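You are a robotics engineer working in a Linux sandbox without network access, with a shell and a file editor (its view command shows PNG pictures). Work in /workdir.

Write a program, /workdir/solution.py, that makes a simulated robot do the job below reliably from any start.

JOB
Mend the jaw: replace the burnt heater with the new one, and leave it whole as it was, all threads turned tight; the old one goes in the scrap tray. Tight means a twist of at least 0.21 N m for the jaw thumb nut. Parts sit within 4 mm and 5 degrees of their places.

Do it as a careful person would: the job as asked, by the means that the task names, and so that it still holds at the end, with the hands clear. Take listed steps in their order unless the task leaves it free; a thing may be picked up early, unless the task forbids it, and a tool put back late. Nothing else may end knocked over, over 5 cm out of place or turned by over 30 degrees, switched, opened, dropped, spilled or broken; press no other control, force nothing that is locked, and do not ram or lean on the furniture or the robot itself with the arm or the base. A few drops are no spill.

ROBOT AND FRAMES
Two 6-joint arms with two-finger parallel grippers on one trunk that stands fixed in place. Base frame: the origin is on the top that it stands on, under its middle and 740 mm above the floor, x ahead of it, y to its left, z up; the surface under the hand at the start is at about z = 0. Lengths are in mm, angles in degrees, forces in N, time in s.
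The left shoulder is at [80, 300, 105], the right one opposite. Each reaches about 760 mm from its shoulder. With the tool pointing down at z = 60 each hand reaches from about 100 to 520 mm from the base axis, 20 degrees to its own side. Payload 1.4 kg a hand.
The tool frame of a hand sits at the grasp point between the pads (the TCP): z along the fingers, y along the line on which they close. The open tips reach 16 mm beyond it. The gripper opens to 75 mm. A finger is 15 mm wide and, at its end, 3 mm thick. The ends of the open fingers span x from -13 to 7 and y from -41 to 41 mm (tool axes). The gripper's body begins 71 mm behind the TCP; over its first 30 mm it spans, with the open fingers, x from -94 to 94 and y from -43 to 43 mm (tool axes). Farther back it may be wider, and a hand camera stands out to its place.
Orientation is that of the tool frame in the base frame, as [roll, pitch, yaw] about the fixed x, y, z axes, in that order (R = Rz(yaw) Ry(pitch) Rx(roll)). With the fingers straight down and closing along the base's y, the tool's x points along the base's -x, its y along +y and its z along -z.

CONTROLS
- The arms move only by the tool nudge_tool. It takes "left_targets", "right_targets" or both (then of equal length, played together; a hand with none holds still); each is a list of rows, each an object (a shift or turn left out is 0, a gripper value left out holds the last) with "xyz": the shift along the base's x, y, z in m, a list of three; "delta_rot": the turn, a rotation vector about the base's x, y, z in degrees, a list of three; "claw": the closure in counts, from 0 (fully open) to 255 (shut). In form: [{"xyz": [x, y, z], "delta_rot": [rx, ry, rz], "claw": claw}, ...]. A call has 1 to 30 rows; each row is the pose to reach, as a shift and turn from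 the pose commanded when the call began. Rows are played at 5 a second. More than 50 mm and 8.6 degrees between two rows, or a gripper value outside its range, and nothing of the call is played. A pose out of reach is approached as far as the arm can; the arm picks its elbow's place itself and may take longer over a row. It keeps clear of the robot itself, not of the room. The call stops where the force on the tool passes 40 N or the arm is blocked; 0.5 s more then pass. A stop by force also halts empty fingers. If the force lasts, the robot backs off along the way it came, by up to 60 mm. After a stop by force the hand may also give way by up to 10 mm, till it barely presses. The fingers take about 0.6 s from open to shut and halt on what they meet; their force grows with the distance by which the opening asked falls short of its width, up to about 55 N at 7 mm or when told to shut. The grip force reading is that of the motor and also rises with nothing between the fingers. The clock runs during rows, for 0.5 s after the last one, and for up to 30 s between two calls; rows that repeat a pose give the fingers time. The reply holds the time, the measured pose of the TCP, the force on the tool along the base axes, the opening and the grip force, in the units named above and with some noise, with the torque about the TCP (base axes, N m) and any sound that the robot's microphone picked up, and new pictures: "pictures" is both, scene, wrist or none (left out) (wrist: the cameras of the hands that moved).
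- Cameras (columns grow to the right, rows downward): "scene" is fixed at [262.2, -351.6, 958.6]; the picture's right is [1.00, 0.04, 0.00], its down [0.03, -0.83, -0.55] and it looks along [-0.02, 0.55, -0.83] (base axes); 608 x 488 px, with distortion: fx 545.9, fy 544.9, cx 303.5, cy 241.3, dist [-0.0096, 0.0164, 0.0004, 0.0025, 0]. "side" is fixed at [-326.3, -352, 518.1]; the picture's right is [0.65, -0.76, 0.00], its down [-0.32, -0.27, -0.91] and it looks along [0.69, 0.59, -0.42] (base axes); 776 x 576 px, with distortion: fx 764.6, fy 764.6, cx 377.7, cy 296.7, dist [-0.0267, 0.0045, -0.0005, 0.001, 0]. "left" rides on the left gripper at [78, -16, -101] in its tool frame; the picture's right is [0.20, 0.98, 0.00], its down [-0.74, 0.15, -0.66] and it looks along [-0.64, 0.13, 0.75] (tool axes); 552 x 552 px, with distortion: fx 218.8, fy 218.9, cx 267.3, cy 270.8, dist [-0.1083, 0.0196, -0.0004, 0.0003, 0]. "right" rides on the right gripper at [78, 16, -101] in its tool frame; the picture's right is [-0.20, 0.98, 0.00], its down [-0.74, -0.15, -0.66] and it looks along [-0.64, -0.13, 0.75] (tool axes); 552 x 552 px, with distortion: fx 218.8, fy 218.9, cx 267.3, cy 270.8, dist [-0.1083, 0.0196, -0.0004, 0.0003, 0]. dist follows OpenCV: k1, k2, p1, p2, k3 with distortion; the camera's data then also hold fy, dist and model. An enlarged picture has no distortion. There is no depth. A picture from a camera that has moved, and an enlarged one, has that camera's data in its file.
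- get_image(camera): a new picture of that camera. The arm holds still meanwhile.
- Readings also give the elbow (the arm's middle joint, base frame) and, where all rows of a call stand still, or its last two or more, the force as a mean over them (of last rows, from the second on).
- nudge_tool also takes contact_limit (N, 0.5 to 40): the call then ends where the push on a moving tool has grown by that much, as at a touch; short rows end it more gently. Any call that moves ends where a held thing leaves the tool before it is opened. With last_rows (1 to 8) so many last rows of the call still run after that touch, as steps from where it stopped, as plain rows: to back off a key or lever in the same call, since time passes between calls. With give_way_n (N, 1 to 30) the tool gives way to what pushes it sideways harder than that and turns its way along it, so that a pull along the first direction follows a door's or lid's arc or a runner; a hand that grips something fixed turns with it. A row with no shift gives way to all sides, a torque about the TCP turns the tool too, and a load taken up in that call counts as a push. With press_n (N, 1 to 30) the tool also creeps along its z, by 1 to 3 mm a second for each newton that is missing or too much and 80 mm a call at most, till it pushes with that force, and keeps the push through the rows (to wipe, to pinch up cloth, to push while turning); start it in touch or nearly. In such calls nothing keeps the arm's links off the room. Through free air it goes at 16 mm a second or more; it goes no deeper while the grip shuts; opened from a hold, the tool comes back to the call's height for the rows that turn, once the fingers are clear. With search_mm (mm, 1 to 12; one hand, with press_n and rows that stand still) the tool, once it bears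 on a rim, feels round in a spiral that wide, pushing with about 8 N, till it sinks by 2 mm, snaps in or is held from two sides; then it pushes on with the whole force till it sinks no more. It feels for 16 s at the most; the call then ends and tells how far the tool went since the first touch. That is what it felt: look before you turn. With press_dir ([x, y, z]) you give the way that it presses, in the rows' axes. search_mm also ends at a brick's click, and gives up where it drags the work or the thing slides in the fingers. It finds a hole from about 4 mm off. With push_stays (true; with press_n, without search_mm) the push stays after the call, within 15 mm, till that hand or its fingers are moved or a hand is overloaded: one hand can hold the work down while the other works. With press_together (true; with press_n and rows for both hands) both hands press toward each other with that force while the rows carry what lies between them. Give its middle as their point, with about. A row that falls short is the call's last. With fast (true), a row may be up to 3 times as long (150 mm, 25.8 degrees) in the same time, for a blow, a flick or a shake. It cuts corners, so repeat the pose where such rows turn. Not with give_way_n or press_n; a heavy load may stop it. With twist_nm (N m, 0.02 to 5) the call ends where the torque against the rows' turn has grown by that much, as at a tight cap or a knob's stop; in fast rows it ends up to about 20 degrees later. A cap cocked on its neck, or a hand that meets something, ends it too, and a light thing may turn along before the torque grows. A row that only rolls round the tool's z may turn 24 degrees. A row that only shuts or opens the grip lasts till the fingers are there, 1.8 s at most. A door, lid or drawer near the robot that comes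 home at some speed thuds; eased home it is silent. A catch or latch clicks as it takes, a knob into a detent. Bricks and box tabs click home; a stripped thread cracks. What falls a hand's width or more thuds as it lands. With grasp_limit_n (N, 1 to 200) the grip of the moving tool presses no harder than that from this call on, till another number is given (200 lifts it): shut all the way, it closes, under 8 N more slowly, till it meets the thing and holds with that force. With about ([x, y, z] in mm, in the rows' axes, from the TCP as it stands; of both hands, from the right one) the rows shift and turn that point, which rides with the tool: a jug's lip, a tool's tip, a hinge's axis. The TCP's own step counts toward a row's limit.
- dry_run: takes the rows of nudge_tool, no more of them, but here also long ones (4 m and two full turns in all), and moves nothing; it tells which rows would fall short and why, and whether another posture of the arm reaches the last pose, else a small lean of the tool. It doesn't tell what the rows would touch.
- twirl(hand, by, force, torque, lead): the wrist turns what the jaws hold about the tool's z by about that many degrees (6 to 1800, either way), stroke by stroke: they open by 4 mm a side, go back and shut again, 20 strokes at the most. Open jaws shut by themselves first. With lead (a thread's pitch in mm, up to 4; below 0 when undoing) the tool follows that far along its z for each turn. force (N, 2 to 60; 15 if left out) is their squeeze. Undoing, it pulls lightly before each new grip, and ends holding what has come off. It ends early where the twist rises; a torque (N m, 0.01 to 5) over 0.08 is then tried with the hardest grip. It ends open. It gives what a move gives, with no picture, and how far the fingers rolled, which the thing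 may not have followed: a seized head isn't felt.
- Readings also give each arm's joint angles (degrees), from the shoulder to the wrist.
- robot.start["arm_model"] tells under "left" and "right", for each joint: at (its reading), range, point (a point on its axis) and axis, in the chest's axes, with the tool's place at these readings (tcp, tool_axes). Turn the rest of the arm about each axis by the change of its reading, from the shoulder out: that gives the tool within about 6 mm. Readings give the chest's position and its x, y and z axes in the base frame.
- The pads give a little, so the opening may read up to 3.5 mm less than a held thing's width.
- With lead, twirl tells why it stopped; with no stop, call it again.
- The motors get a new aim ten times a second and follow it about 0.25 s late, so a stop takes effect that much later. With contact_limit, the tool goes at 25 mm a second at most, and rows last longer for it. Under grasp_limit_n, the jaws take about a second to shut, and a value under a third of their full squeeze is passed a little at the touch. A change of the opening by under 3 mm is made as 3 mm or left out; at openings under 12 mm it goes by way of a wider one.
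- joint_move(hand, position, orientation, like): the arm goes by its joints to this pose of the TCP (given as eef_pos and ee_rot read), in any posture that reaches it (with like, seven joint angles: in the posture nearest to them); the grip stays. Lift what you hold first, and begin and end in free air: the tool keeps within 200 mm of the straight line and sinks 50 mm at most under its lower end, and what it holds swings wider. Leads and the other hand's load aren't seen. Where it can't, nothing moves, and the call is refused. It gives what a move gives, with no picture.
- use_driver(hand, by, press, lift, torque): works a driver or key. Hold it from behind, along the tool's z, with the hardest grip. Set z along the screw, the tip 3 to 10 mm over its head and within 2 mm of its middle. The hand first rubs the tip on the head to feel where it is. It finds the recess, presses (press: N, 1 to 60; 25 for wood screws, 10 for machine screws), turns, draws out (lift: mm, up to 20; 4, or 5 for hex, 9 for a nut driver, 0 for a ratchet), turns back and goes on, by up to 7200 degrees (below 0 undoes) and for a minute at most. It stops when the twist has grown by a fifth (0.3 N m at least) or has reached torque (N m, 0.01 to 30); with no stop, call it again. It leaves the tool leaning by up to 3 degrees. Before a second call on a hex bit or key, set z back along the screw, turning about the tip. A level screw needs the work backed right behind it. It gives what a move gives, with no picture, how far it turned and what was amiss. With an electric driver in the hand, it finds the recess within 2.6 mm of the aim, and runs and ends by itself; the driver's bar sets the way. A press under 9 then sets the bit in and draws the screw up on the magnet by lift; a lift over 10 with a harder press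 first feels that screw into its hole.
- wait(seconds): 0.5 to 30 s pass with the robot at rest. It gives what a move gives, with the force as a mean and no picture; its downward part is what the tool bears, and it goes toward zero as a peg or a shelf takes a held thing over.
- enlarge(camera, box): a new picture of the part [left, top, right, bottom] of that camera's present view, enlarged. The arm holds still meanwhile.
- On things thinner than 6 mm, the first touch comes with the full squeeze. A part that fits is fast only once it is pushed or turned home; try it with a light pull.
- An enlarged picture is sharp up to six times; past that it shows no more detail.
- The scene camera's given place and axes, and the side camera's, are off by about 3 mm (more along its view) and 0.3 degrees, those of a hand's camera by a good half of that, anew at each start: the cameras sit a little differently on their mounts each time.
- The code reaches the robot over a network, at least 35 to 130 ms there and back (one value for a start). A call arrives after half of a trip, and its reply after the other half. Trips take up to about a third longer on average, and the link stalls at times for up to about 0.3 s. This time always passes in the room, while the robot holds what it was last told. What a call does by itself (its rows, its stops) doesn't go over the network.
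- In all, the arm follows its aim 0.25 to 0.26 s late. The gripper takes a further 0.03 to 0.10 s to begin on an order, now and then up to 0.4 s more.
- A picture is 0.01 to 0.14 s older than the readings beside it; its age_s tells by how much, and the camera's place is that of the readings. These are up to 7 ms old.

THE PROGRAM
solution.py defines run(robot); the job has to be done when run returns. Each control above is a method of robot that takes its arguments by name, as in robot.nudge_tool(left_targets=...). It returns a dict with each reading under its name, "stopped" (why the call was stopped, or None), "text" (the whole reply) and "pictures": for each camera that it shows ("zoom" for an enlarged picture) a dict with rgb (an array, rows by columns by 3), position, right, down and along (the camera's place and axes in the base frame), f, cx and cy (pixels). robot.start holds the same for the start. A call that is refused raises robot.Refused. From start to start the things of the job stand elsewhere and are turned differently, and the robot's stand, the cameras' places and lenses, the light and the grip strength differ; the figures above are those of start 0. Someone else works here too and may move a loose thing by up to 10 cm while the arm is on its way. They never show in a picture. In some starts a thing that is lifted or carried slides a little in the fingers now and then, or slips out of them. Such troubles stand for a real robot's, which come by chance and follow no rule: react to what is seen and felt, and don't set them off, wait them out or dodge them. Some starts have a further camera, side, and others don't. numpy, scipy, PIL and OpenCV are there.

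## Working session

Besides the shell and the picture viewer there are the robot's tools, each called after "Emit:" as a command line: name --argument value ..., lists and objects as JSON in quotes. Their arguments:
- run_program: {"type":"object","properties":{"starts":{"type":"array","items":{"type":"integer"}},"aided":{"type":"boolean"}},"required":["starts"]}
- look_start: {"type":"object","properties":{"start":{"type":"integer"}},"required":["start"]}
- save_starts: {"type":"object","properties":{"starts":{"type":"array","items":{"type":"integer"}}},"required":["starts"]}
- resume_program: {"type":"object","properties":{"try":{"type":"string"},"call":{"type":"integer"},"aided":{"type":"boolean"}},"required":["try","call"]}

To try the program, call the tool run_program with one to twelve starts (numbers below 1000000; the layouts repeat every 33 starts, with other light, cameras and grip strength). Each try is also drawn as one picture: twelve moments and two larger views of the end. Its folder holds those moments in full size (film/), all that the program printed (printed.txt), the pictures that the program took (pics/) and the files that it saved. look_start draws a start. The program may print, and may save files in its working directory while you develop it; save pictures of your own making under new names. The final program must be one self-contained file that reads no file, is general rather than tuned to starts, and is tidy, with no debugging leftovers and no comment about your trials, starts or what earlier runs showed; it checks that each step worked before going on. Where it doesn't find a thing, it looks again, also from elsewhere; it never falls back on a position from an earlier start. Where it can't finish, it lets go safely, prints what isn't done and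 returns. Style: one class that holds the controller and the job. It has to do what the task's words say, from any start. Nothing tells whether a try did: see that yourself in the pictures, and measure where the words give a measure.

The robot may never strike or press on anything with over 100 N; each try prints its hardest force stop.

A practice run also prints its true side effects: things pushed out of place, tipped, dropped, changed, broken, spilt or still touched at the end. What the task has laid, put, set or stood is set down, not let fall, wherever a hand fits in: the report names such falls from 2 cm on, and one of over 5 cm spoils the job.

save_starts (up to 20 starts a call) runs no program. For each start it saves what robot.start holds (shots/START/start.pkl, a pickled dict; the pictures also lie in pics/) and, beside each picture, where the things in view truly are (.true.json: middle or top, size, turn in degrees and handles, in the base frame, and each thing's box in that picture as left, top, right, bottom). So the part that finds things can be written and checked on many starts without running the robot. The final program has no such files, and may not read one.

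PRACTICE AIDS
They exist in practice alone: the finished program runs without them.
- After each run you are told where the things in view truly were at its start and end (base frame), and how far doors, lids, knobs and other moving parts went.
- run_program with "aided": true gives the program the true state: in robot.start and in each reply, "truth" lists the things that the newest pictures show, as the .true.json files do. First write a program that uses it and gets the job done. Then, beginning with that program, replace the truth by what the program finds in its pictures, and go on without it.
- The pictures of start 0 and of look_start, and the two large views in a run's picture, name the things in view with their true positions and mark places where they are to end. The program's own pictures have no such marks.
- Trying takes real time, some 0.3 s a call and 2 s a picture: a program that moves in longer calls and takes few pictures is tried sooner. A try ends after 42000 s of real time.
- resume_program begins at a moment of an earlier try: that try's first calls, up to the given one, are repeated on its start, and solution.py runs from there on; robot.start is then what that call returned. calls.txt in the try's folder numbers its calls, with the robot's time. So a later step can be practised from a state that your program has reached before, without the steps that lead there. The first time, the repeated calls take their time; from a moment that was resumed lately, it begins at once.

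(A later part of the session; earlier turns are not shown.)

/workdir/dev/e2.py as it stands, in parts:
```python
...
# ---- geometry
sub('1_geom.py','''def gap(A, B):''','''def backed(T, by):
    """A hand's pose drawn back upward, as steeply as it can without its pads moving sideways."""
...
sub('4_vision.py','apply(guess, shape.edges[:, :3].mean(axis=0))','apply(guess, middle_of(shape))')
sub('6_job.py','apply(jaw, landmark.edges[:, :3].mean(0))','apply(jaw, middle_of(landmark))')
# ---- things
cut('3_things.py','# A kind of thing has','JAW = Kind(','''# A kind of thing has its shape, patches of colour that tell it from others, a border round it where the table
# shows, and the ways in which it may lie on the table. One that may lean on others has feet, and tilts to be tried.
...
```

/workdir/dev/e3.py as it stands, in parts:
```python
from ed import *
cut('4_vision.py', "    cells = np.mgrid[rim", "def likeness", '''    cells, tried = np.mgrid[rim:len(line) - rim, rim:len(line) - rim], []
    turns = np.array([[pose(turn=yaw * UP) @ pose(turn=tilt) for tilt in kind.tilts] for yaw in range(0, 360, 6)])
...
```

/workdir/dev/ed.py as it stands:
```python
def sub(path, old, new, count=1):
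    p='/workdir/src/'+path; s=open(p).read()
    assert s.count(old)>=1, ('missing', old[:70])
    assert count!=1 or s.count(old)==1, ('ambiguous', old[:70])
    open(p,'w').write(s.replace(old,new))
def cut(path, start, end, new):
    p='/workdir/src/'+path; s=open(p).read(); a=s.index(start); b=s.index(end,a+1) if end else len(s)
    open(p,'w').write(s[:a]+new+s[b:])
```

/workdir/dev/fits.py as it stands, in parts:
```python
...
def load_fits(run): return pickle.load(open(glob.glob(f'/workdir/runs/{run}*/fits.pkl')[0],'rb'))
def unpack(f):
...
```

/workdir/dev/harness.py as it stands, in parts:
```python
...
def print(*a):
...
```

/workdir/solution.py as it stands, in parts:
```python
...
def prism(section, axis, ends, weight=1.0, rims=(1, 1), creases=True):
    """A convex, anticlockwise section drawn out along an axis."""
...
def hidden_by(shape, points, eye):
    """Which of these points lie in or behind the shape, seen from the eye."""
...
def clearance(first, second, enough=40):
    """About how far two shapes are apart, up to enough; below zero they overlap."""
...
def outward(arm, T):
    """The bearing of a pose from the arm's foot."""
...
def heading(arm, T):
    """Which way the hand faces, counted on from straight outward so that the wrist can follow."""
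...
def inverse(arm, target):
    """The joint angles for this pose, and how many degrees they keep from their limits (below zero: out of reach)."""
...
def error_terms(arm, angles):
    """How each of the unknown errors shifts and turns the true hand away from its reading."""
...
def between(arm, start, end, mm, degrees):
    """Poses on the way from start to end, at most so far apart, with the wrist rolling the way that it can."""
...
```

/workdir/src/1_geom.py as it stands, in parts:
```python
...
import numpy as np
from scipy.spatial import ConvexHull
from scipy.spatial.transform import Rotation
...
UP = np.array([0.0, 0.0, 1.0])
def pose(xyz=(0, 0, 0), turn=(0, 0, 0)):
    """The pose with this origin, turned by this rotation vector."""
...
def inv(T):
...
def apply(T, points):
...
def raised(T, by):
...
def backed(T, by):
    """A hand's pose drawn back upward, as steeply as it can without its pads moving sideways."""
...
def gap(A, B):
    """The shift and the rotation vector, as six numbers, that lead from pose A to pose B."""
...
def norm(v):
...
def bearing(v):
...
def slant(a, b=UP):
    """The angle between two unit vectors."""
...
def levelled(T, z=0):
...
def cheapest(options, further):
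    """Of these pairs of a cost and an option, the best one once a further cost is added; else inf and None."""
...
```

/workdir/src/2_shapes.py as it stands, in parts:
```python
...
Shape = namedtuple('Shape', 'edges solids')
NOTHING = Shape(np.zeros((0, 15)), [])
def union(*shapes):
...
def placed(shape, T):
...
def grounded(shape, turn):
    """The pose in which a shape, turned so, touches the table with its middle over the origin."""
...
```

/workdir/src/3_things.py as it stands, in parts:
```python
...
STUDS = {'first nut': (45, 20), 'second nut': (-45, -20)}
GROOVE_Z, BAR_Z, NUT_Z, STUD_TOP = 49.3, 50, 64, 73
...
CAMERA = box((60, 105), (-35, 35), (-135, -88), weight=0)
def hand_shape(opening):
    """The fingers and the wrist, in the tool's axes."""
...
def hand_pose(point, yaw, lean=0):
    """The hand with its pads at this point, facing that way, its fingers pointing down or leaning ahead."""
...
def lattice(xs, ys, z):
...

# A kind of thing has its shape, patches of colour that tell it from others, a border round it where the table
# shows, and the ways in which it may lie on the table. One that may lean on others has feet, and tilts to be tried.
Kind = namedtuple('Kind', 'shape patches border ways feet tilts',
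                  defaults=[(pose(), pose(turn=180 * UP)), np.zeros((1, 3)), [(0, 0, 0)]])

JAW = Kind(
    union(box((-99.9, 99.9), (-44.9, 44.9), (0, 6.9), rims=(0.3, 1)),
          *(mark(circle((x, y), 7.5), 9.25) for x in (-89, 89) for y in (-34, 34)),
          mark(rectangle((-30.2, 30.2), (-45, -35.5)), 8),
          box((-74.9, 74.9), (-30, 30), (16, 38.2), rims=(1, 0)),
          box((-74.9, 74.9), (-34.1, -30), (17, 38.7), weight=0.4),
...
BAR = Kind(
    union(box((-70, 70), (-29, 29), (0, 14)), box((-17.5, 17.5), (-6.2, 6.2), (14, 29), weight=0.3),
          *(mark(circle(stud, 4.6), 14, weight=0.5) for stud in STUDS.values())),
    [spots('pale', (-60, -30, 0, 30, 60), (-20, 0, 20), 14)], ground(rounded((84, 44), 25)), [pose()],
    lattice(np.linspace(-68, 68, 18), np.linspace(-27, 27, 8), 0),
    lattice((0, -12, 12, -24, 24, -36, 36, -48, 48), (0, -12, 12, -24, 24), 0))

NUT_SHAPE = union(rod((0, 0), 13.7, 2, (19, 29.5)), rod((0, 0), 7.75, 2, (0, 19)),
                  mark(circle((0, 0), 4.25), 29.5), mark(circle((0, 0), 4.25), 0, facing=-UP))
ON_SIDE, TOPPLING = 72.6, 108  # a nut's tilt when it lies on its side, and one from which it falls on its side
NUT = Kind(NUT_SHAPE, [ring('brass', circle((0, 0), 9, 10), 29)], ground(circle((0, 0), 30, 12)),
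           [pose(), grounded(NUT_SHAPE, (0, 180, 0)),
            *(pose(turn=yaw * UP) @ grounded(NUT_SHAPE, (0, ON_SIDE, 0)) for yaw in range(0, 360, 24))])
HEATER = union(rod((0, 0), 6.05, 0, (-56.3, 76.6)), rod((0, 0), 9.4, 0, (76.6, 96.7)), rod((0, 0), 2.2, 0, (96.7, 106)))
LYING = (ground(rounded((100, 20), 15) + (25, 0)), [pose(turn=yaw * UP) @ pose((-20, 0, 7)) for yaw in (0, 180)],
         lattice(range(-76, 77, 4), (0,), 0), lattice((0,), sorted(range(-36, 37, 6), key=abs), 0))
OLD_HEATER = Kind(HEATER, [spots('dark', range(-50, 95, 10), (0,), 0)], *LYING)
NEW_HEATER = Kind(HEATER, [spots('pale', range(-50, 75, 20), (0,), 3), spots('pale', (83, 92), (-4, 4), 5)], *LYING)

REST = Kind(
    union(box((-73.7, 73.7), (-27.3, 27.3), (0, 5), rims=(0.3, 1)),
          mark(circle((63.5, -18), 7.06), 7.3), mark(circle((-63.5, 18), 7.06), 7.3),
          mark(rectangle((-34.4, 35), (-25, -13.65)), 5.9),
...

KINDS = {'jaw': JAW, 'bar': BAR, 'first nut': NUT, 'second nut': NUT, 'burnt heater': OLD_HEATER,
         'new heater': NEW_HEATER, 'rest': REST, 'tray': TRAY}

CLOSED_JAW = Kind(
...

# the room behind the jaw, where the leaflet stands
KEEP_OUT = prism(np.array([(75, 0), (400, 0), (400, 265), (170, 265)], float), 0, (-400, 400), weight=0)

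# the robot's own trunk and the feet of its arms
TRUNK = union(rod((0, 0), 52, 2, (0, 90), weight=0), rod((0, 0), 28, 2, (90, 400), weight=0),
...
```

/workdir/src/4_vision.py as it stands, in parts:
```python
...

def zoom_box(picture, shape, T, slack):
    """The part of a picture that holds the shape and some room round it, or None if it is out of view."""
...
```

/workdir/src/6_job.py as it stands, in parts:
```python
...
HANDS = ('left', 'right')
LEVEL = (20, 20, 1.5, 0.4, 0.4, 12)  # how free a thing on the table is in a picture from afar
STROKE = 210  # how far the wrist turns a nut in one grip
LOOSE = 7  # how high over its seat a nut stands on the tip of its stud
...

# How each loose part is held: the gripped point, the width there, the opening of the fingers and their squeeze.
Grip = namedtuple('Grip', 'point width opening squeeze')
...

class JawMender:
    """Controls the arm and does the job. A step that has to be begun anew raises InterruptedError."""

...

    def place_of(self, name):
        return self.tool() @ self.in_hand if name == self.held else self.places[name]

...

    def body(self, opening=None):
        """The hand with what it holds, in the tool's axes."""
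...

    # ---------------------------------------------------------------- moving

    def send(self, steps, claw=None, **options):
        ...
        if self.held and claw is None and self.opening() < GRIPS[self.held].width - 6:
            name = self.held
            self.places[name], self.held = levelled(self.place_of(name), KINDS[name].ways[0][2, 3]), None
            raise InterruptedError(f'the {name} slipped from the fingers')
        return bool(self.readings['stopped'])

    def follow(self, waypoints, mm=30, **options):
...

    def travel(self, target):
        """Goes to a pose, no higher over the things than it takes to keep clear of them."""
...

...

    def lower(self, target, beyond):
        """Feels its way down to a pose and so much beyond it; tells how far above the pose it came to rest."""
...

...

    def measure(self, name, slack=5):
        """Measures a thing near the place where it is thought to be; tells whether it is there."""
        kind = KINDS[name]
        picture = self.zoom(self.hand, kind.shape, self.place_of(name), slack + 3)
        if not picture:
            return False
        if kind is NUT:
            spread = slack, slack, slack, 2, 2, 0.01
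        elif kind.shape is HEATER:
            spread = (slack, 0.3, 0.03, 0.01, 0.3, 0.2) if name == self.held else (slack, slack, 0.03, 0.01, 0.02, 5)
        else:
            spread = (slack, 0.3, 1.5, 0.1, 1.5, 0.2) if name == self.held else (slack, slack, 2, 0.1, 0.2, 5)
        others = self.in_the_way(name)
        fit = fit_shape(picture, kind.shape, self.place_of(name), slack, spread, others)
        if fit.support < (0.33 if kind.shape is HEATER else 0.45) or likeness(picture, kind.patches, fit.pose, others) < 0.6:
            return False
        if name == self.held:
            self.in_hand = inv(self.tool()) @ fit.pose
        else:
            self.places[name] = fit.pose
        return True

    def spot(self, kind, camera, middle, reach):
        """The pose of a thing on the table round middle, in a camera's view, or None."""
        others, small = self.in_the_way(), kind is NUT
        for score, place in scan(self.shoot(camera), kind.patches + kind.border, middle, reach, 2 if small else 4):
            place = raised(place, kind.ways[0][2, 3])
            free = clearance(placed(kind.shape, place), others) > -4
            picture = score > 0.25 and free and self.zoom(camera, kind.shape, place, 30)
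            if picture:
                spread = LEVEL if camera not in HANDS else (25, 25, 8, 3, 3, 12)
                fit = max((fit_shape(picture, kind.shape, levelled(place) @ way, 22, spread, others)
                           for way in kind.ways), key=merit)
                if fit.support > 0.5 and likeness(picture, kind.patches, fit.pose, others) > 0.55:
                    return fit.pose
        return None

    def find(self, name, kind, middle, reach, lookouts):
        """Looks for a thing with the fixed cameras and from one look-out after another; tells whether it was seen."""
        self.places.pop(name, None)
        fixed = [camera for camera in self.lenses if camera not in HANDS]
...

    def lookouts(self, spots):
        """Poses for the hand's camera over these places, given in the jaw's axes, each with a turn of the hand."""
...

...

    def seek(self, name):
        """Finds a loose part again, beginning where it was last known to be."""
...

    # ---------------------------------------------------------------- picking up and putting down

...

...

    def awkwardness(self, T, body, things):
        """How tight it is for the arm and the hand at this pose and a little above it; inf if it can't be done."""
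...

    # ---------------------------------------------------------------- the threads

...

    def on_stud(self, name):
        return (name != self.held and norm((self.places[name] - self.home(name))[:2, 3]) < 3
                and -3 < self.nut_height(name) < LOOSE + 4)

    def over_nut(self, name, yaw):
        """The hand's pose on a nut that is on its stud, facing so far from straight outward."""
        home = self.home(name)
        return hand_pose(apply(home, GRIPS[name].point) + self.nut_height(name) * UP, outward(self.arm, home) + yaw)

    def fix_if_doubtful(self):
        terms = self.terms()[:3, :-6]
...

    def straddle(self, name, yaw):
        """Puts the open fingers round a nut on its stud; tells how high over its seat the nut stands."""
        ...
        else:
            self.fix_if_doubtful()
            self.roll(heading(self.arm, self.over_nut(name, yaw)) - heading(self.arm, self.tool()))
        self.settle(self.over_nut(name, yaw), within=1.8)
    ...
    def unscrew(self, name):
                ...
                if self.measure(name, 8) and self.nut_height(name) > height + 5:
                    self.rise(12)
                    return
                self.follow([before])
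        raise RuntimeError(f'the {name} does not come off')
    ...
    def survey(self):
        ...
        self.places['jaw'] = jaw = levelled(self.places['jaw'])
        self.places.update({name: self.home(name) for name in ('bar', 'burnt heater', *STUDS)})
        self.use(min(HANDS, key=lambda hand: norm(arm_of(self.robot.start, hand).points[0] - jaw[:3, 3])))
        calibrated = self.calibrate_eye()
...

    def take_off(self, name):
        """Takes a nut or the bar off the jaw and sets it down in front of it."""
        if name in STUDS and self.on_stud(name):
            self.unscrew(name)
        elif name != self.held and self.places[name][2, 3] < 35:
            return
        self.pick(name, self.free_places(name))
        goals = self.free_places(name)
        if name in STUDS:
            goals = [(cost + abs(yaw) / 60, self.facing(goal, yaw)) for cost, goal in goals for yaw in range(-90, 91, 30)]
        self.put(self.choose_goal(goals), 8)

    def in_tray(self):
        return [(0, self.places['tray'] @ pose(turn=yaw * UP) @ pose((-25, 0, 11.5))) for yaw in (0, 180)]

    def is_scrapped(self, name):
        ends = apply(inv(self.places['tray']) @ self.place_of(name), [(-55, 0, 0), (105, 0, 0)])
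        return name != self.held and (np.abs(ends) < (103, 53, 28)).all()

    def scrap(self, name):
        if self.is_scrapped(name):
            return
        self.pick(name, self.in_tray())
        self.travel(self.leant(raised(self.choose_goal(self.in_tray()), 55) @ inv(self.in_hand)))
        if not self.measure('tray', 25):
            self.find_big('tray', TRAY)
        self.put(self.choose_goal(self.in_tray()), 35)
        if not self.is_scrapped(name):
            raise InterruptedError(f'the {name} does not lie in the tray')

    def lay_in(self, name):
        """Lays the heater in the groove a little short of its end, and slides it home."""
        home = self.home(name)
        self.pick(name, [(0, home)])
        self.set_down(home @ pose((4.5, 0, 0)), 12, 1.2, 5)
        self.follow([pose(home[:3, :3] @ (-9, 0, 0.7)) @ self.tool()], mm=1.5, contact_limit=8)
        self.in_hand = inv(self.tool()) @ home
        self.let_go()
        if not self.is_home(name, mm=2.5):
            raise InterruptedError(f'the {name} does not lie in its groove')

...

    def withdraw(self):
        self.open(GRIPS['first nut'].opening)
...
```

```bash
cd /workdir/dev && cat > t_home.py <<'EOF'
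from fits import *
import re
for run in ('023_start4','023_start12','023_start17','023_start19'):
    F=load_fits(run); step=None; items=[]
    for l in open(glob.glob(f'/workdir/runs/{run}/trace.txt')[0]):
        if l.startswith('=='): step=int(l.split()[1])
        m=re.match(r'  fix True \[fit (\d+)',l)
        if m and step in (0,3,4,5,6,9): items.append((step,int(m[1])))
    for step,i in items:
        f=F[i]; p,s,o=unpack(f); jaw=f['fit'][0]
        hand=Shape(NOTHING.edges,[q for q in o.solids if q[1][2]>75 and q[2]>8 and norm(q[1][:2]-jaw[:2,3])<200])
        others=union(hand,placed(JAW.shape,jaw)); out=[]
        for nm,kind,z in (('bar',BAR,BAR_Z),('new',NEW_HEATER,GROOVE_Z),('old',OLD_HEATER,GROOVE_Z)):
            fit=fit_shape(p,kind.shape,jaw@pose(z*UP),4,(3,3,1,0.5,0.5,2),others)
            out.append(f"{nm} {fit.support:.2f} L{fit.length:.0f} like {likeness(p,kind.patches,fit.pose,others):.2f} d{norm(gap(jaw@pose(z*UP),fit.pose)[:3]):.1f}")
        print(run,step,i,' | '.join(out))
EOF
python3 t_home.py
```

```text
023_start4 0 3 bar 0.81 L323 like 0.93 d0.2 | new 0.22 L192 like 0.64 d0.7 | old 0.22 L192 like 0.13 d0.7
023_start4 3 82 bar 0.75 L296 like 1.00 d0.2 | new 0.32 L285 like 0.64 d1.0 | old 0.32 L285 like 0.20 d1.0
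023_start4 3 84 bar 0.73 L281 like 1.00 d0.3 | new 0.32 L270 like 0.64 d1.0 | old 0.32 L270 like 0.13 d1.0
023_start4 4 88 bar 0.62 L250 like 0.77 d6.0 | new 0.61 L181 like 0.64 d1.3 | old 0.61 L181 like 0.93 d1.3
023_start4 4 90 bar 0.49 L297 like 0.75 d5.0 | new 0.65 L182 like 0.73 d1.5 | old 0.65 L182 like 1.00 d1.5
023_start4 5 101 bar 0.57 L302 like 0.58 d4.9 | new 0.50 L138 like 0.89 d1.4 | old 0.50 L138 like 0.20 d1.4
023_start4 5 103 bar 0.46 L250 like 0.67 d4.9 | new 0.58 L144 like 0.78 d1.9 | old 0.58 L144 like 0.20 d1.9
023_start4 5 105 bar 0.38 L296 like 0.67 d5.1 | new 0.78 L186 like 1.00 d0.9 | old 0.78 L186 like 0.00 d0.9
023_start4 6 109 bar 0.72 L116 like 1.00 d5.0 | new 0.73 L136 like 1.00 d1.0 | old 0.73 L136 like 0.00 d1.0
023_start4 6 111 bar 0.67 L115 like 1.00 d5.0 | new 0.72 L125 like 1.00 d0.8 | old 0.72 L125 like 0.00 d0.8
023_start4 6 113 bar 0.00 L0 like 1.00 d1.4 | new 0.70 L109 like 1.00 d0.9 | old 0.70 L109 like 0.00 d0.9
023_start4 6 115 bar 0.72 L296 like 1.00 d1.0 | new 0.32 L263 like 1.00 d0.8 | old 0.32 L263 like 0.00 d0.8
023_start4 9 169 bar 0.83 L328 like 1.00 d0.7 | new 0.27 L106 like 1.00 d0.9 | old 0.27 L106 like 0.00 d0.9
023_start12 0 3 bar 0.70 L265 like 0.87 d0.4 | new 0.25 L149 like 0.45 d1.1 | old 0.25 L149 like 0.00 d1.1
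023_start12 3 72 bar 0.72 L300 like 1.00 d0.5 | new 0.18 L195 like 0.64 d1.5 | old 0.18 L195 like 0.00 d1.5
023_start12 3 74 bar 0.77 L284 like 1.00 d0.2 | new 0.14 L184 like 0.73 d2.0 | old 0.14 L184 like 0.00 d2.0
023_start12 4 78 bar 0.65 L256 like 0.31 d6.8 | new 0.51 L186 like 0.82 d1.3 | old 0.51 L186 like 1.00 d1.3
023_start12 4 80 bar 0.22 L282 like 0.50 d0.7 | new 0.52 L179 like 0.64 d1.4 | old 0.52 L179 like 1.00 d1.4
023_start12 5 89 bar 0.38 L296 like 0.33 d5.0 | new 0.44 L135 like 0.67 d3.1 | old 0.44 L135 like 0.13 d3.1
023_start12 5 91 bar 0.21 L280 like 0.50 d1.0 | new 0.41 L137 like 0.78 d3.6 | old 0.41 L137 like 0.20 d3.6
023_start12 5 93 bar 0.41 L294 like 0.58 d5.0 | new 0.76 L164 like 1.00 d0.6 | old 0.76 L164 like 0.00 d0.6
023_start12 6 97 bar 0.92 L87 like 1.00 d3.0 | new 0.00 L0 like 1.00 d0.0 | old 0.00 L0 like 1.00 d0.0
023_start12 6 99 bar 0.00 L0 like 1.00 d1.7 | new 0.00 L0 like 1.00 d0.0 | old 0.00 L0 like 1.00 d0.0
023_start12 6 101 bar 0.75 L297 like 1.00 d0.5 | new 0.13 L189 like 1.00 d2.3 | old 0.13 L189 like 0.00 d2.3
023_start12 9 159 bar 0.83 L347 like 0.92 d0.4 | new 0.36 L172 like 1.00 d1.4 | old 0.36 L172 like 0.00 d1.4
023_start17 0 7 bar 0.72 L318 like 0.93 d0.2 | new 0.27 L135 like 0.80 d1.1 | old 0.27 L135 like 0.14 d1.1
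023_start17 3 78 bar 0.79 L294 like 1.00 d0.2 | new 0.20 L192 like 0.64 d1.8 | old 0.20 L192 like 0.07 d1.8
023_start17 3 80 bar 0.77 L284 like 1.00 d0.2 | new 0.17 L190 like 0.73 d2.0 | old 0.17 L190 like 0.07 d2.0
023_start17 4 84 bar 0.66 L276 like 0.38 d6.7 | new 0.63 L182 like 0.55 d1.3 | old 0.63 L182 like 0.93 d1.3
023_start17 4 86 bar 0.21 L284 like 0.58 d1.0 | new 0.62 L188 like 0.73 d0.5 | old 0.62 L188 like 1.00 d0.5
023_start17 5 95 bar 0.39 L297 like 0.33 d5.0 | new 0.54 L133 like 0.78 d1.3 | old 0.54 L133 like 0.25 d1.3
023_start17 5 97 bar 0.37 L305 like 0.50 d5.0 | new 0.53 L141 like 0.67 d1.7 | old 0.53 L141 like 0.13 d1.7
023_start17 5 99 bar 0.27 L253 like 0.58 d4.9 | new 0.45 L136 like 0.67 d2.5 | old 0.45 L136 like 0.20 d2.5
023_start17 5 101 bar 0.37 L299 like 0.50 d5.0 | new 0.49 L133 like 0.71 d2.2 | old 0.49 L133 like 0.40 d2.2
023_start17 5 103 bar 0.40 L291 like 0.58 d5.0 | new 0.77 L163 like 1.00 d0.6 | old 0.77 L163 like 0.00 d0.6
023_start17 6 107 bar 0.86 L114 like 1.00 d5.0 | new 0.00 L0 like 1.00 d0.0 | old 0.00 L0 like 1.00 d0.0
023_start17 6 109 bar 0.00 L0 like 1.00 d2.2 | new 0.00 L0 like 1.00 d0.0 | old 0.00 L0 like 1.00 d0.0
023_start17 6 111 bar 0.78 L300 like 1.00 d0.8 | new 0.15 L190 like 1.00 d1.4 | old 0.15 L190 like 0.00 d1.4
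023_start17 9 167 bar 0.83 L352 like 1.00 d0.5 | new 0.22 L153 like 1.00 d3.1 | old 0.22 L153 like 0.08 d3.1
023_start19 0 3 bar 0.77 L323 like 0.87 d0.3 | new 0.27 L177 like 0.78 d0.9 | old 0.27 L177 like 0.14 d0.9
023_start19 3 73 bar 0.77 L305 like 1.00 d0.2 | new 0.32 L268 like 0.64 d1.3 | old 0.32 L268 like 0.13 d1.3
023_start19 3 75 bar 0.83 L283 like 0.92 d0.3 | new 0.31 L257 like 0.64 d1.2 | old 0.31 L257 like 0.20 d1.2
023_start19 4 79 bar 0.67 L300 like 0.38 d5.8 | new 0.54 L182 like 0.82 d1.4 | old 0.54 L182 like 1.00 d1.4
023_start19 4 81 bar 0.20 L284 like 0.50 d0.7 | new 0.53 L180 like 0.82 d1.6 | old 0.53 L180 like 1.00 d1.6
023_start19 5 90 bar 0.39 L303 like 0.50 d5.0 | new 0.59 L137 like 0.67 d2.0 | old 0.59 L137 like 0.43 d2.0
023_start19 5 92 bar 0.43 L240 like 0.50 d5.3 | new 0.59 L140 like 0.67 d2.0 | old 0.59 L140 like 0.60 d2.0
023_start19 5 94 bar 0.39 L294 like 0.50 d5.0 | new 0.76 L163 like 0.91 d0.7 | old 0.76 L163 like 0.07 d0.7
023_start19 6 102 bar 0.62 L115 like 1.00 d5.0 | new 0.70 L114 like 1.00 d1.3 | old 0.70 L114 like 0.00 d1.3
023_start19 6 104 bar 0.62 L40 like 1.00 d1.7 | new 0.70 L111 like 1.00 d1.3 | old 0.70 L111 like 0.00 d1.3
023_start19 6 106 bar 0.82 L298 like 1.00 d0.9 | new 0.31 L263 like 1.00 d1.5 | old 0.31 L263 like 0.00 d1.5
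023_start19 9 160 bar 0.80 L323 like 1.00 d1.0 | new 0.20 L132 like 0.80 d6.8 | old 0.20 L132 like 0.10 d6.8
```

```bash
cd /workdir/dev && cat > e4.py <<'EOF'
from ed import *
J='6_job.py'
sub('3_things.py', '''KINDS = {'jaw': JAW, 'bar': BAR, 'first nut': NUT, 'second nut': NUT, 'burnt heater': OLD_HEATER,
         'new heater': NEW_HEATER, 'rest': REST, 'tray': TRAY}
''', '''# the room behind the jaw that is kept clear of, because the leaflet stands there
LEAFLET = Kind(prism(np.array([(75, 0), (400, 0), (400, 265), (170, 265)], float), 0, (-400, 400), weight=0), [], [])

KINDS = {'jaw': JAW, 'bar': BAR, 'first nut': NUT, 'second nut': NUT, 'burnt heater': OLD_HEATER,
         'new heater': NEW_HEATER, 'rest': REST, 'tray': TRAY, 'leaflet': LEAFLET}
''')
cut('3_things.py', "# the room behind the jaw, where", "# the robot's own trunk", "")
sub('3_things.py', '''OLD_HEATER = Kind(HEATER, [spots('dark', range(-50, 95, 10), (0,), 0)], *LYING)
NEW_HEATER = Kind(HEATER, [spots('pale', range(-50, 75, 20), (0,), 3), spots('pale', (83, 92), (-4, 4), 5)], *LYING)''',
'''OLD_HEATER = Kind(HEATER, [spots('dark', range(-50, 95, 10), (0,), 0)], *LYING)
NEW_HEATER = Kind(HEATER, [spots('pale', range(-50, 75, 20), (0,), 3), spots('pale', (83, 92), (-4, 4), 5)], *LYING)''')

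cut(J, "LEVEL = (20", "STROKE = 210", "")
cut(J, "# How each loose part is held", "class JawMender", '''
def grasps(points, yaws, leans):
    """Poses of the hand in a part's axes, each with a cost for leaning and for being off the first point."""
    return [((math.dist(point, points[0]) + abs(lean)) / 8, hand_pose(point, yaw, lean))
            for point, yaw, lean in itertools.product(points, yaws, leans)]


# How each loose part is held: its width, the opening of the fingers, their squeeze, and the grasps to choose from.
Grip = namedtuple('Grip', 'width opening squeeze grasps')
NUT_GRIP = Grip(27.4, 42, 55, grasps([(0, 0, 21)], range(0, 360, 30), (0, 36, -36, 72, -72, 108, -108, 144, -144)))
HEATER_GRIP = Grip(12.2, 28, 50, grasps(lattice((-1, *range(-41, 65, 15)), (0,), 0), (0, 180), (0, 10, 20, 30, -20)))
BAR_GRIP = Grip(13.5, 34, 50, grasps([(0, 0, 22.5)], (0, 180), (0, 10, 20, 30, -20)))
GRIPS = {'bar': BAR_GRIP, 'burnt heater': HEATER_GRIP, 'new heater': HEATER_GRIP, **dict.fromkeys(STUDS, NUT_GRIP)}


''')

sub(J, '''    def place_of(self, name):''', '''    def doubt_at(self, T):
        """By about how many mm the hand's place may be misjudged at this pose."""
        terms = error_terms(self.arm, inverse(self.arm, T)[0])[:3, :-6]
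        return math.sqrt(np.trace(terms @ self.doubt[:-6, :-6] @ terms.T))

    def place_of(self, name):''')

cut(J, "    def body(self", "    # ---------------------------------------------------------------- moving", '''    def body(self):
        """The hand with what it holds, in the tool's axes."""
        load = placed(KINDS[self.held].shape, self.in_hand) if self.held else NOTHING
        return union(hand_shape(self.opening()), CAMERA, load)

''')

sub(J, '''            name = self.held
            self.places[name], self.held = levelled(self.place_of(name), KINDS[name].ways[0][2, 3]), None
            raise InterruptedError(f'the {name} slipped from the fingers')
        return bool(self.readings['stopped'])
''', '''            name, last, self.held = self.held, self.place_of(self.held), None
            self.places[name] = self.seat_under(name, last)
            raise InterruptedError(f'the {name} slipped from the fingers')
        return bool(self.readings['stopped'])
''')

cut(J, "    def travel(self", "    def lower(self", '''    def clear_height(self, T, body, things):
        """How high the hand has to be over this pose for it and its load to have room."""
        room = (8 if self.held else 13) + min(1.5 * self.doubt_at(T), 20)
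        for _ in range(16):
            shape = placed(body, self.leant(T))
            missing = room - min(clearance(shape, things, room), shape.edges[:, 2].min())
            if missing < 1:
                break
            T = raised(T, min(missing + 1, 10))
        return T[2, 3]

    def travel(self, target):
        """Goes to a pose, clear of the things. A load is carried slowly, and no higher than it has to be."""
        start, body, things = self.tool(), self.body(), self.things('leaflet')
        level = (min if self.held else max)(start[2, 3], target[2, 3])
        way = [start, *between(self.arm, start, target, 12 if self.held else 25, 12)]
        heights = [self.clear_height(raised(T, level - T[2, 3]), body, things) for T in way]
        heights = np.convolve(np.exp(np.array(heights) / 100), [1], 'same')
        if self.follow([*way, target], 8 if self.held else 30):
            raise InterruptedError('the arm was stopped on its way')
        self.settle(target, within=2)

    def rise(self, by):
        self.follow([self.leant(backed(self.tool(), by))], mm=6)

''')
sub(J, '''        heights = np.convolve(np.exp(np.array(heights) / 100), [1], 'same')
''', '''        heights[0], heights[-1] = max(heights[0], start[2, 3]), max(heights[-1], target[2, 3])
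        way = [self.leant(raised(T, height - T[2, 3])) for T, height in zip(way, maximum_filter1d(heights, 3))]
''')
sub('1_geom.py', "from scipy.spatial import ConvexHull", "from scipy.ndimage import maximum_filter1d\nfrom scipy.spatial import ConvexHull")

cut(J, "    def measure(self", "    def lookouts(self", '''    def measure(self, name, slack=5):
        """Measures a thing near the place where it is thought to be; tells whether it is there."""
        kind, guess, others = KINDS[name], self.place_of(name), self.in_the_way(name)
        picture = self.zoom(self.hand, kind.shape, guess, slack + 3)
        if not picture:
            return False
        tilt = 0.2 + slant(guess[:3, 2]) / 6
        if kind is NUT:
            spread = slack, slack, slack, 2 + tilt / 2, 2 + tilt / 2, 0.01
        elif kind.shape is HEATER:  # too thin for its depth to be seen
            spread = (slack, 0.3, 0.03, 0.01, 0.3, 0.2) if name == self.held else (slack, slack, 0.03, 0.01, tilt, 5)
        else:
            spread = (slack, 0.3, 3, 0.1, 2, 0.2) if name == self.held else (slack, slack, slack / 2, tilt, tilt, 5)
        fit = fit_shape(picture, kind.shape, guess, slack, spread, others)
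        if fit.support < kind.faint or likeness(picture, kind.patches, fit.pose, others) < 0.6:
            return False
        if name == self.held:
            self.in_hand = inv(self.tool()) @ fit.pose
        else:
            self.places[name] = fit.pose
        return True

    def sightings(self, name, kind, camera, middle, reach):
        """Fits of a thing, in whichever way it lies, at the places round middle where a camera sees its colours."""
        others = self.in_the_way(name)
        for score, place in scan(self.shoot(camera), kind, self.things(name), middle, reach):
            picture = score > 0.25 and self.zoom(camera, placed(kind.shape, kind.ways[0]), place, 30)
            if picture:
                near, tilt = camera in HANDS, 0.4 + min(slant(place[:3, 2]), 6)
                spread = 22, 22, 1.5 + 5 * near + place[2, 3] / 8, tilt + near, tilt + near, 12
                fits = ((fit_shape(picture, placed(kind.shape, way), place, 22, spread, others), way)
                        for way in kind.ways)
                fit, way = max(fits, key=lambda pair: merit(pair[0]))
                fit = fit._replace(pose=fit.pose @ way)
                if fit.support > kind.faint + 0.08 and in_plain_view(picture, kind, fit, others):
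                    yield fit

    def find(self, name, kind, middle, reach, lookouts):
        """Looks for a thing with the fixed cameras and from one look-out after another; tells whether it was seen."""
        fixed = [camera for camera in self.lenses if camera not in HANDS]
        for lookout in lookouts:
            if lookout is not None:
                self.travel(self.leant(lookout))
                if 'jaw' in self.places:
                    self.take_fix(12, parts=())
            fits = []
            for fit in itertools.chain(*(self.sightings(name, kind, camera, middle, reach)
                                         for camera in (fixed if lookout is None else [self.hand, *fixed]))):
                fits.append(fit)
                if fit.support > 0.7:
                    break
            if fits:
                self.places[name] = max(fits, key=lambda fit: fit.support).pose
                return True
        return False

''')

cut(J, "    def seek(self", "    # ---------------------------------------------------------------- picking", '''    def seek(self, name, tries):
        """Finds a loose part again round the place where it was last known; each try begins at another look-out."""
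        last = self.places[name]
        if tries % 3 and self.measure(name, 8):
            return
        x, y, _ = apply(inv(self.places['jaw']), last[:3, 3])
        spots = np.roll([(0, -20, 0), (0, -20, 70), (0, -20, -70), (-110, -60, 30), (110, -60, -30)], -(tries // 3), 0)
        lookouts = self.lookouts((x + dx, np.clip(y + dy, -150, -20), yaw) for dx, dy, yaw in spots)
        if not self.find(name, KINDS[name], last[:3, 3], 320, lookouts):
            raise RuntimeError(f'the {name} is lost')
        if name == 'bar' and self.places[name][:3, 0] @ last[:3, 0] < 0:  # it looks the same from both ends
            self.places[name] = self.places[name] @ pose(turn=180 * UP)

''')

cut(J, "    def awkwardness(self", "    # ---------------------------------------------------------------- the threads", '''    def seat_under(self, name, T):
        """Where a part is likely to be if it falls from this pose: in a seat right under it, or else on the table."""
        seats = self.home(name), self.places['rest'] @ ON_REST
        return next((seat for seat in seats if norm((seat - T)[:2, 3]) < 7), levelled(T, KINDS[name].ways[0][2, 3]))

    def awkwardness(self, name, T):
        """How tight it is for the arm and the open hand at this pose and a little above it; inf if it can't be done."""
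        margin = min(self.aim(T)[1], self.aim(raised(T, 30))[1]) if slant(-T[:3, 2]) < 43 else 0
        if margin < 2:
            return math.inf
        room = clearance(placed(union(hand_shape(GRIPS[name].opening), CAMERA), T), self.things(name), 15)
        return math.inf if room < 0 else max(0, 15 - margin) / 2 + (15 - room) / 2 + 20 * abs(T[2, 1])

    def choose_goal(self, name, grasp, goals):
        """The cost and the pose of the goal that suits the arm best with a part in this grasp."""
        start = heading(self.arm, self.place_of(name) @ grasp)
        return cheapest(goals, lambda goal: self.awkwardness(name, goal @ grasp)
                        + abs(heading(self.arm, goal @ grasp) - start) / 60)

    def choose_grasp(self, name, goals):
        """The grasp, in the part's axes, that suits its present place and, if possible, one of the goals."""
        def cost_of(grasp):
            cost = self.awkwardness(name, self.places[name] @ grasp)
            return cost + (min(self.choose_goal(name, grasp, goals)[0], 50) if goals and cost < math.inf else 0)

        grasp = cheapest(GRIPS[name].grasps, cost_of)[1]
        if grasp is None:
            raise InterruptedError(f'the {name} lies where the hand cannot take it')
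        return grasp

    def best_of(self, goals):
        """The goal to which the held part is brought."""
        goal = self.choose_goal(self.held, inv(self.in_hand), goals)[1]
        if goal is None:
            raise InterruptedError(f'the {self.held} cannot be put down in this grasp')
        return goal

    def near_jaw(self):
        return norm((self.tool() - self.places['jaw'])[:2, 3]) < 90

    def pick(self, name, goals=()):
        """Takes a part up, in a grasp that suits its goals."""
        grasp = self.choose_grasp(name, goals)
        self.open(GRIPS[name].opening)
        self.travel(self.leant(backed(self.places[name] @ grasp, 40)))
        on_rest = norm(gap(self.places[name], self.places['rest'] @ ON_REST)[:3]) < 8
        for slack, height in ((15, 18), (4, 12)):
            if self.near_jaw():
                self.take_fix(parts={'bar'} - {name} if slack > 9 else {'bar'})
            elif on_rest and self.measure('rest', slack + 8):
                self.places[name] = self.places['rest'] @ ON_REST
            if not self.measure(name, slack):
                raise InterruptedError(f'the {name} is not where it was')
            target = self.places[name] @ grasp
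            self.settle(backed(target, height), within=1.2)
        if GRIPS[name] is HEATER_GRIP and target[2, 3] < 22:  # on the table its height is felt, not seen
            self.places[name] = raised(self.places[name], self.lower(raised(target, -2), 12))
            self.rise(2)
        elif self.lower(target, 0) > 4:
            raise InterruptedError(f'the fingers met something above the {name}')
        self.shut(name)
        self.rise(16)

    def hold_over(self, goal, height, within):
        """Brings the held part over its goal, by what the camera sees of both."""
        for _ in range(4):
            self.settle(raised(goal, height) @ inv(self.in_hand), within * 0.7)
            if self.near_jaw():
                self.take_fix()
            if not self.measure(self.held):
                self.measure(self.held, 12)
            if norm(gap(self.place_of(self.held), raised(goal, height))[[0, 1, 5]]) < within:
                break

    def carry_over(self, goal, height):
        self.travel(self.leant(raised(goal, height) @ inv(self.in_hand)))
        self.hold_over(goal, height, 3)

    def insert(self, goal, height):
        """Lowers the held part into a close fit from so high above it, and checks by touch that it got there."""
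        self.carry_over(goal, height + 12)
        for _ in range(2):
            self.hold_over(goal, height, 1.2)
            if self.lower(goal @ inv(self.in_hand), 4) < 3.5:
                return
            self.rise(6)
        raise InterruptedError(f'the {self.held} did not go down')

    def let_go(self):
        """Opens the fingers, takes them off the part and looks where it lies."""
        name = self.held
        self.open(GRIPS[name].opening)
        self.rise(30)
        if self.near_jaw():
            self.take_fix(parts=())
        if not self.measure(name, 8):
            raise InterruptedError(f'the {name} is not where it was put')

    def set_down(self, goal, height):
        """Lowers the held part from so high above its goal till it is borne, and lets go."""
        self.carry_over(goal, height)
        if self.lower(goal @ inv(self.in_hand), 15) > 15:
            raise InterruptedError(f'the {self.held} did not go down')
        self.let_go()

    def free_places(self, name):
        """Poses on the table in front of the jaw in which a part has room, each with its cost."""
        kind, jaw, things, here = KINDS[name], self.places['jaw'], self.things(name), self.place_of(name)
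        if name in STUDS and self.is_home('bar'):
            things = union(things, placed(BAR.shape, jaw @ pose((0, -105, 0))))
        places = []
        for yaw in (0,) if name in STUDS else (0, -70, 70, 180):
            found = []
            for x, y in itertools.product(range(-240, 241, 30), (-90, -105, -130, -155, -180)):
                place = jaw @ pose((x, y, 0), yaw * UP) @ kind.ways[0]
                room = clearance(placed(kind.shape, place), things, 35)
                if room > 22 and norm((place[:3, 3] - self.arm.points[0])[:2]) > 170:
                    found.append((norm((place - here)[:2, 3]) / 40 + (35 - room) / 4 + abs(yaw) / 10, place))
            places += sorted(found, key=itemgetter(0))[:20 if name in STUDS else 5]
        return places

    def park(self, name):
        """Sets a part down on the table. A nut that cannot be stood up at once is laid so that it can be next time."""
        goals = self.free_places(name)
        if name != self.held:
            self.pick(name, () if name in STUDS else goals)
        if name in STUDS:
            ways = [(0, pose(turn=yaw * UP)) for yaw in range(0, 360, 30)] + [
                (abs(tilt) / 3, pose(turn=yaw * UP) @ grounded(NUT_SHAPE, (0, tilt, 0)))
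                for tilt in (ON_SIDE, -ON_SIDE, TOPPLING, -TOPPLING) for yaw in (-90, 90)]
            goals = [(cost + more, pose(place[:3, 3], outward(self.arm, place) * UP) @ way)
                     for cost, place in goals for more, way in ways]
        self.set_down(self.best_of(goals), 20)

    def fetch(self, name, goals=()):
        """Takes a part up squarely; one that lies askew is first set down on the table."""
        for _ in range(4):
            level = slant(self.places[name][:3, 2]) < 8
            self.pick(name, goals if level else ())
            if level and (name not in STUDS or slant(-self.in_hand[:3, 2]) < 8):
                return
            self.park(name)
        raise InterruptedError(f'the {name} cannot be taken squarely')

    def facing(self, goal, yaw):
        """The goal of a held nut, turned about its axis so that the hand faces so far from straight outward."""
        now = heading(self.arm, self.tool()) - bearing(self.place_of(self.held)[:, 0])
        return pose(goal[:3, 3], (outward(self.arm, goal) + yaw - now) * UP)

''')

cut(J, "    def on_stud(self", "    def straddle(self", '''    def on_stud(self, name):
        return (name != self.held and norm((self.places[name] - self.home(name))[:2, 3]) < 3
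                and -3 < self.nut_height(name) < LOOSE + 4 and slant(self.places[name][:3, 2]) < 15)

    def over_nut(self, name, yaw):
        """The hand's pose on a nut that is on its stud, facing so far from straight outward."""
        home = self.home(name)
        return hand_pose(home[:3, 3] + (self.nut_height(name) + 19) * UP, outward(self.arm, home) + yaw)

''')
sub(J, '''            self.fix_if_doubtful()
''', '''            if self.doubt_at(self.tool()) > 0.6:
                self.take_fix()
''')
sub(J, '''                    self.rise(12)
                    return
''', '''                    return
''')
sub(J, '''        self.places.update({name: self.home(name) for name in ('bar', 'burnt heater', *STUDS)})
''', '''        self.places.update({name: self.home(name) for name in ('bar', 'burnt heater', *STUDS)}, leaflet=jaw)
''')

cut(J, "    def take_off(self", "    def withdraw(self", '''    def take_off(self, name):
        """Takes a nut or the bar off the jaw and sets it down in front of it."""
        if name in STUDS and self.on_stud(name):
            self.unscrew(name)
        if clearance(placed(KINDS[name].shape, self.place_of(name)), placed(JAW.shape, self.places['jaw'])) < 8 \\
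                or name == self.held:
            self.park(name)

    def in_tray(self, name):
        ends = apply(inv(self.places['tray']) @ self.places[name], [(-55, 0, 0), (105, 0, 0)])
        return (np.abs(ends) < (106, 56, 28)).all()

    def tray_places(self):
        return [(0, self.places['tray'] @ pose(turn=yaw * UP) @ pose((-25, 0, 11.5))) for yaw in (0, 180)]

    def scrap(self, name):
        if self.in_tray(name):
            return
        self.fetch(name, self.tray_places())
        self.travel(self.leant(raised(self.best_of(self.tray_places()), 50) @ inv(self.in_hand)))
        if not self.measure('tray', 25):
            self.find_big('tray', TRAY)
        self.set_down(self.best_of(self.tray_places()), 42)
        self.measure('tray', 8)
        if not self.in_tray(name):
            raise InterruptedError(f'the {name} does not lie in the tray')

    def lay_in(self, name):
        """Lays the heater in the groove a little short of its end, and slides it home."""
        home = self.home(name)
        self.fetch(name, [(0, home)])
        self.insert(self.best_of([(0, home)]) @ pose((4.5, 0, 0)), 12)
        self.follow([pose(home[:3, :3] @ (-9, 0, 0.7)) @ self.tool()], mm=1.5, contact_limit=8)
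        self.in_hand = inv(self.tool()) @ home
        self.let_go()
        if not self.is_home(name, mm=2.5):
            raise InterruptedError(f'the {name} does not lie in its groove')

    def close(self, name):
        """Lowers the bar over its studs onto the heater."""
        self.fetch(name, [(0, self.home(name))])
        self.insert(self.best_of([(0, self.home(name))]), 27)
        self.let_go()
        if not self.is_home(name, mm=2.5):
            raise InterruptedError(f'the {name} does not sit on the jaw')

    def screw_on(self, name):
        """Starts a nut on its stud under a light push, runs it down with a light grip and tightens it."""
        if not self.on_stud(name):
            self.fetch(name)
            self.insert(self.facing(raised(self.home(name), LOOSE), STROKE / 2), 7)
            self.roll(-STROKE, rise=-3)
        heights = []
        for _ in range(25):
            heights.append(self.straddle(name, STROKE / 2))
            stalled = len(heights) > 4 and heights[-1] > heights[-5] - 1
            if heights[-1] < (2.5 if stalled else 1):
                if self.tighten(name):
                    return
            elif stalled:
                self.unscrew(name)
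                raise InterruptedError(f'the {name} does not run down its thread')
            else:
                self.shut(name, 20)
                self.roll(-STROKE, rise=-1.5)
        raise RuntimeError(f'the {name} does not get tight')

    def recover(self, name, tries):
        """After a mishap, sets the part down if it is still held, or else gets clear and finds it again."""
        if self.held:
            self.park(name)
        else:
            self.open(GRIPS[name].opening)
            self.rise(25)
            self.seek(name, tries)

    def persist(self, step, name):
        """Does a step with a part, and begins it anew after each mishap."""
        for tries in range(10):
            try:
                if tries:
                    self.recover(name, tries)
                return step(name)
            except (InterruptedError, self.robot.Refused) as mishap:
                print(mishap)
        raise RuntimeError(f'too many mishaps with the {name}')

''')
sub('3_things.py', '''# A kind of thing has its shape, patches of colour that tell it from others, a border round it where the table
# shows, and the ways in which it may lie on the table. One that may lean on others has feet, and tilts to be tried.
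Kind = namedtuple('Kind', 'shape patches border ways feet tilts',
                  defaults=[(pose(), pose(turn=180 * UP)), np.zeros((1, 3)), [(0, 0, 0)]])''',
'''# A kind of thing has its shape, patches of colour that tell it from others, a border round it where the table
# shows, and the ways in which it may lie on the table. One that may lean on others has feet, and tilts to be tried.
# Where less than the share faint of its outline is seen, it is not there.
Kind = namedtuple('Kind', 'shape patches border ways feet tilts faint',
                  defaults=[(pose(), pose(turn=180 * UP)), np.zeros((1, 3)), [(0, 0, 0)], 0.44])''')
sub('3_things.py', "sorted(range(-36, 37, 6), key=abs), 0))", "sorted(range(-36, 37, 6), key=abs), 0), 0.33)")
sub('3_things.py', "(0, -12, 12, -24, 24), 0))", "(0, -12, 12, -24, 24), 0), 0.5)")
sub('4_vision.py', "def zoom_box(", '''def in_plain_view(picture, kind, fit, others):
    """Whether a fitted thing has its colours, and is neither in another thing nor mostly out of sight."""
    points = apply(fit.pose, kind.shape.edges[::4, :3])
    shows = inside(picture, project(picture, points)) & ~hidden_by(others, points, picture.pose[:3, 3])
    return shows.mean() > 0.6 and likeness(picture, kind.patches, fit.pose, others) > 0.55


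def zoom_box(''')
EOF
python3 e4.py && cd .. && sed -i "s/^    traced=.*/    traced='calibrate_eye choose_grasp best_of travel pick set_down insert let_go hold_over lower straddle unscrew find seek tighten park fetch recover'.split()/" mk && ./mk final && python3 -c "
import solution" && sed -n 1,140p src/6_job.py
```

```text
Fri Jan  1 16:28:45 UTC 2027
# ------------------------------------------------------------------------------------------------ the job

HANDS = ('left', 'right')
STROKE = 210  # how far the wrist turns a nut in one grip
LOOSE = 7  # how high over its seat a nut stands on the tip of its stud
TIGHT = 0.3  # the twist in N m that counts as tight, with room for the wrist's own friction


def grasps(points, yaws, leans):
    """Poses of the hand in a part's axes, each with a cost for leaning and for being off the first point."""
    return [((math.dist(point, points[0]) + abs(lean)) / 8, hand_pose(point, yaw, lean))
            for point, yaw, lean in itertools.product(points, yaws, leans)]


# How each loose part is held: its width, the opening of the fingers, their squeeze, and the grasps to choose from.
Grip = namedtuple('Grip', 'width opening squeeze grasps')
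NUT_GRIP = Grip(27.4, 42, 55, grasps([(0, 0, 21)], range(0, 360, 30), (0, 36, -36, 72, -72, 108, -108, 144, -144)))
HEATER_GRIP = Grip(12.2, 28, 50, grasps(lattice((-1, *range(-41, 65, 15)), (0,), 0), (0, 180), (0, 10, 20, 30, -20)))
BAR_GRIP = Grip(13.5, 34, 50, grasps([(0, 0, 22.5)], (0, 180), (0, 10, 20, 30, -20)))
GRIPS = {'bar': BAR_GRIP, 'burnt heater': HEATER_GRIP, 'new heater': HEATER_GRIP, **dict.fromkeys(STUDS, NUT_GRIP)}


class JawMender:
    """Controls the arm and does the job. A step that has to be begun anew raises InterruptedError."""

    def __init__(self, robot):
        self.robot, self.readings = robot, robot.start
        self.lenses = {name: picture_of(data, camera_of(data)) for name, data in robot.start['pictures'].items()}
        self.mounts = {hand: inv(reading_of(robot.start, hand)) @ self.lenses[hand].pose for hand in HANDS}
        self.hand = self.arm = self.reading = None
        self.eye = np.eye(4)
        self.errors, self.doubt = np.zeros(len(ERROR_SPREAD)), np.diag(ERROR_SPREAD ** 2)
        self.places = {}
        self.held = self.in_hand = None

    # ---------------------------------------------------------------- where the hand is

    def note(self, readings):
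        self.readings, self.reading = readings, reading_of(readings, self.hand)

    def opening(self):
        return self.readings[f'{self.hand}_gripper_width']

    def terms(self):
        return error_terms(self.arm, np.array(self.readings[f'{self.hand}_joint angles'])[self.arm.used])

    def tool(self):
        """The true pose of the hand, as far as it is known."""
        return stepped(self.reading, self.terms() @ self.errors)

    def aim(self, target):
        """The reading at which the hand truly is at the target, and the joints' margin there."""
        reading = stepped(target, -self.terms() @ self.errors)
        angles, margin = inverse(self.arm, reading)
        return stepped(target, -error_terms(self.arm, angles) @ self.errors), margin

    def doubt_at(self, T):
        """By about how many mm the hand's place may be misjudged at this pose."""
        terms = error_terms(self.arm, inverse(self.arm, T)[0])[:3, :-6]
        return math.sqrt(np.trace(terms @ self.doubt[:-6, :-6] @ terms.T))

    def place_of(self, name):
        return self.tool() @ self.in_hand if name == self.held else self.places[name]

    def things(self, *but):
        """All that stands about, as one shape."""
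        return union(TRUNK, *(placed(KINDS[name].shape, T) for name, T in self.places.items() if name not in but))

    def body(self):
        """The hand with what it holds, in the tool's axes."""
        load = placed(KINDS[self.held].shape, self.in_hand) if self.held else NOTHING
        return union(hand_shape(self.opening()), CAMERA, load)

    # ---------------------------------------------------------------- moving

    def send(self, steps, claw=None, **options):
        """Plays shifts and turns counted from the present pose; tells whether the call was stopped."""
        rows = [{'xyz': list(step[:3] / 1000), 'delta_rot': list(step[3:])} for step in steps]
        if claw is not None:
            rows[0]['claw'] = round(255 * (1 - claw / 75))
        self.note(self.robot.nudge_tool(**{f'{self.hand}_targets': rows}, **options))
        if self.held and claw is None and self.opening() < GRIPS[self.held].width - 6:
            name, last, self.held = self.held, self.place_of(self.held), None
            self.places[name] = self.seat_under(name, last)
            raise InterruptedError(f'the {name} slipped from the fingers')
        return bool(self.readings['stopped'])

    def follow(self, waypoints, mm=30, **options):
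        """Moves through true poses in rows of so many mm; tells whether the arm was stopped on the way."""
        waypoints = [self.tool(), *waypoints]
        path = [T for ends in zip(waypoints, waypoints[1:]) for T in between(self.arm, *ends, mm, 7.5)]
        for first in range(0, len(path), 30):
            now = self.reading
            if self.send([gap(now, self.aim(T)[0]) for T in path[first:first + 30]], **options):
                return True
        return False

    def settle(self, target, within=0.9):
        """Moves straight to a pose nearby and takes out what the soft joints leave over."""
        for _ in range(3):
            if norm(gap(self.tool(), target)) < within:
                break
            if self.follow([target], mm=12):
                raise InterruptedError('the hand met something')

    def leant(self, T):
        """This pose, with the fingers leaning outward by as much as the wrist needs to get there."""
        axis = pose(turn=outward(self.arm, T) * UP)[:3, 1]
        poses = (stepped(T, np.r_[0, 0, 0, -lean * axis]) for lean in range(0, 46, 3))
        return next((U for U in poses if self.aim(U)[1] > 1), T)

    def clear_height(self, T, body, things):
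        """How high the hand has to be over this pose for it and its load to have room."""
        room = (8 if self.held else 13) + min(1.5 * self.doubt_at(T), 20)
        for _ in range(16):
            shape = placed(body, self.leant(T))
            missing = room - min(clearance(shape, things, room), shape.edges[:, 2].min())
            if missing < 1:
                break
            T = raised(T, min(missing + 1, 10))
        return T[2, 3]

    def travel(self, target):
        """Goes to a pose, clear of the things. A load is carried slowly, and no higher than it has to be."""
        start, body, things = self.tool(), self.body(), self.things('leaflet')
        level = (min if self.held else max)(start[2, 3], target[2, 3])
        way = [start, *between(self.arm, start, target, 12 if self.held else 25, 12)]
        heights = [self.clear_height(raised(T, level - T[2, 3]), body, things) for T in way]
        heights[0], heights[-1] = max(heights[0], start[2, 3]), max(heights[-1], target[2, 3])
        way = [self.leant(raised(T, height - T[2, 3])) for T, height in zip(way, maximum_filter1d(heights, 3))]
        if self.follow([*way, target], 8 if self.held else 30):
            raise InterruptedError('the arm was stopped on its way')
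        self.settle(target, within=2)

    def rise(self, by):
        self.follow([self.leant(backed(self.tool(), by))], mm=6)

    def lower(self, target, beyond):
        """Feels its way down to a pose and so much beyond it; tells how far above the pose it came to rest."""
        limit = 6
```

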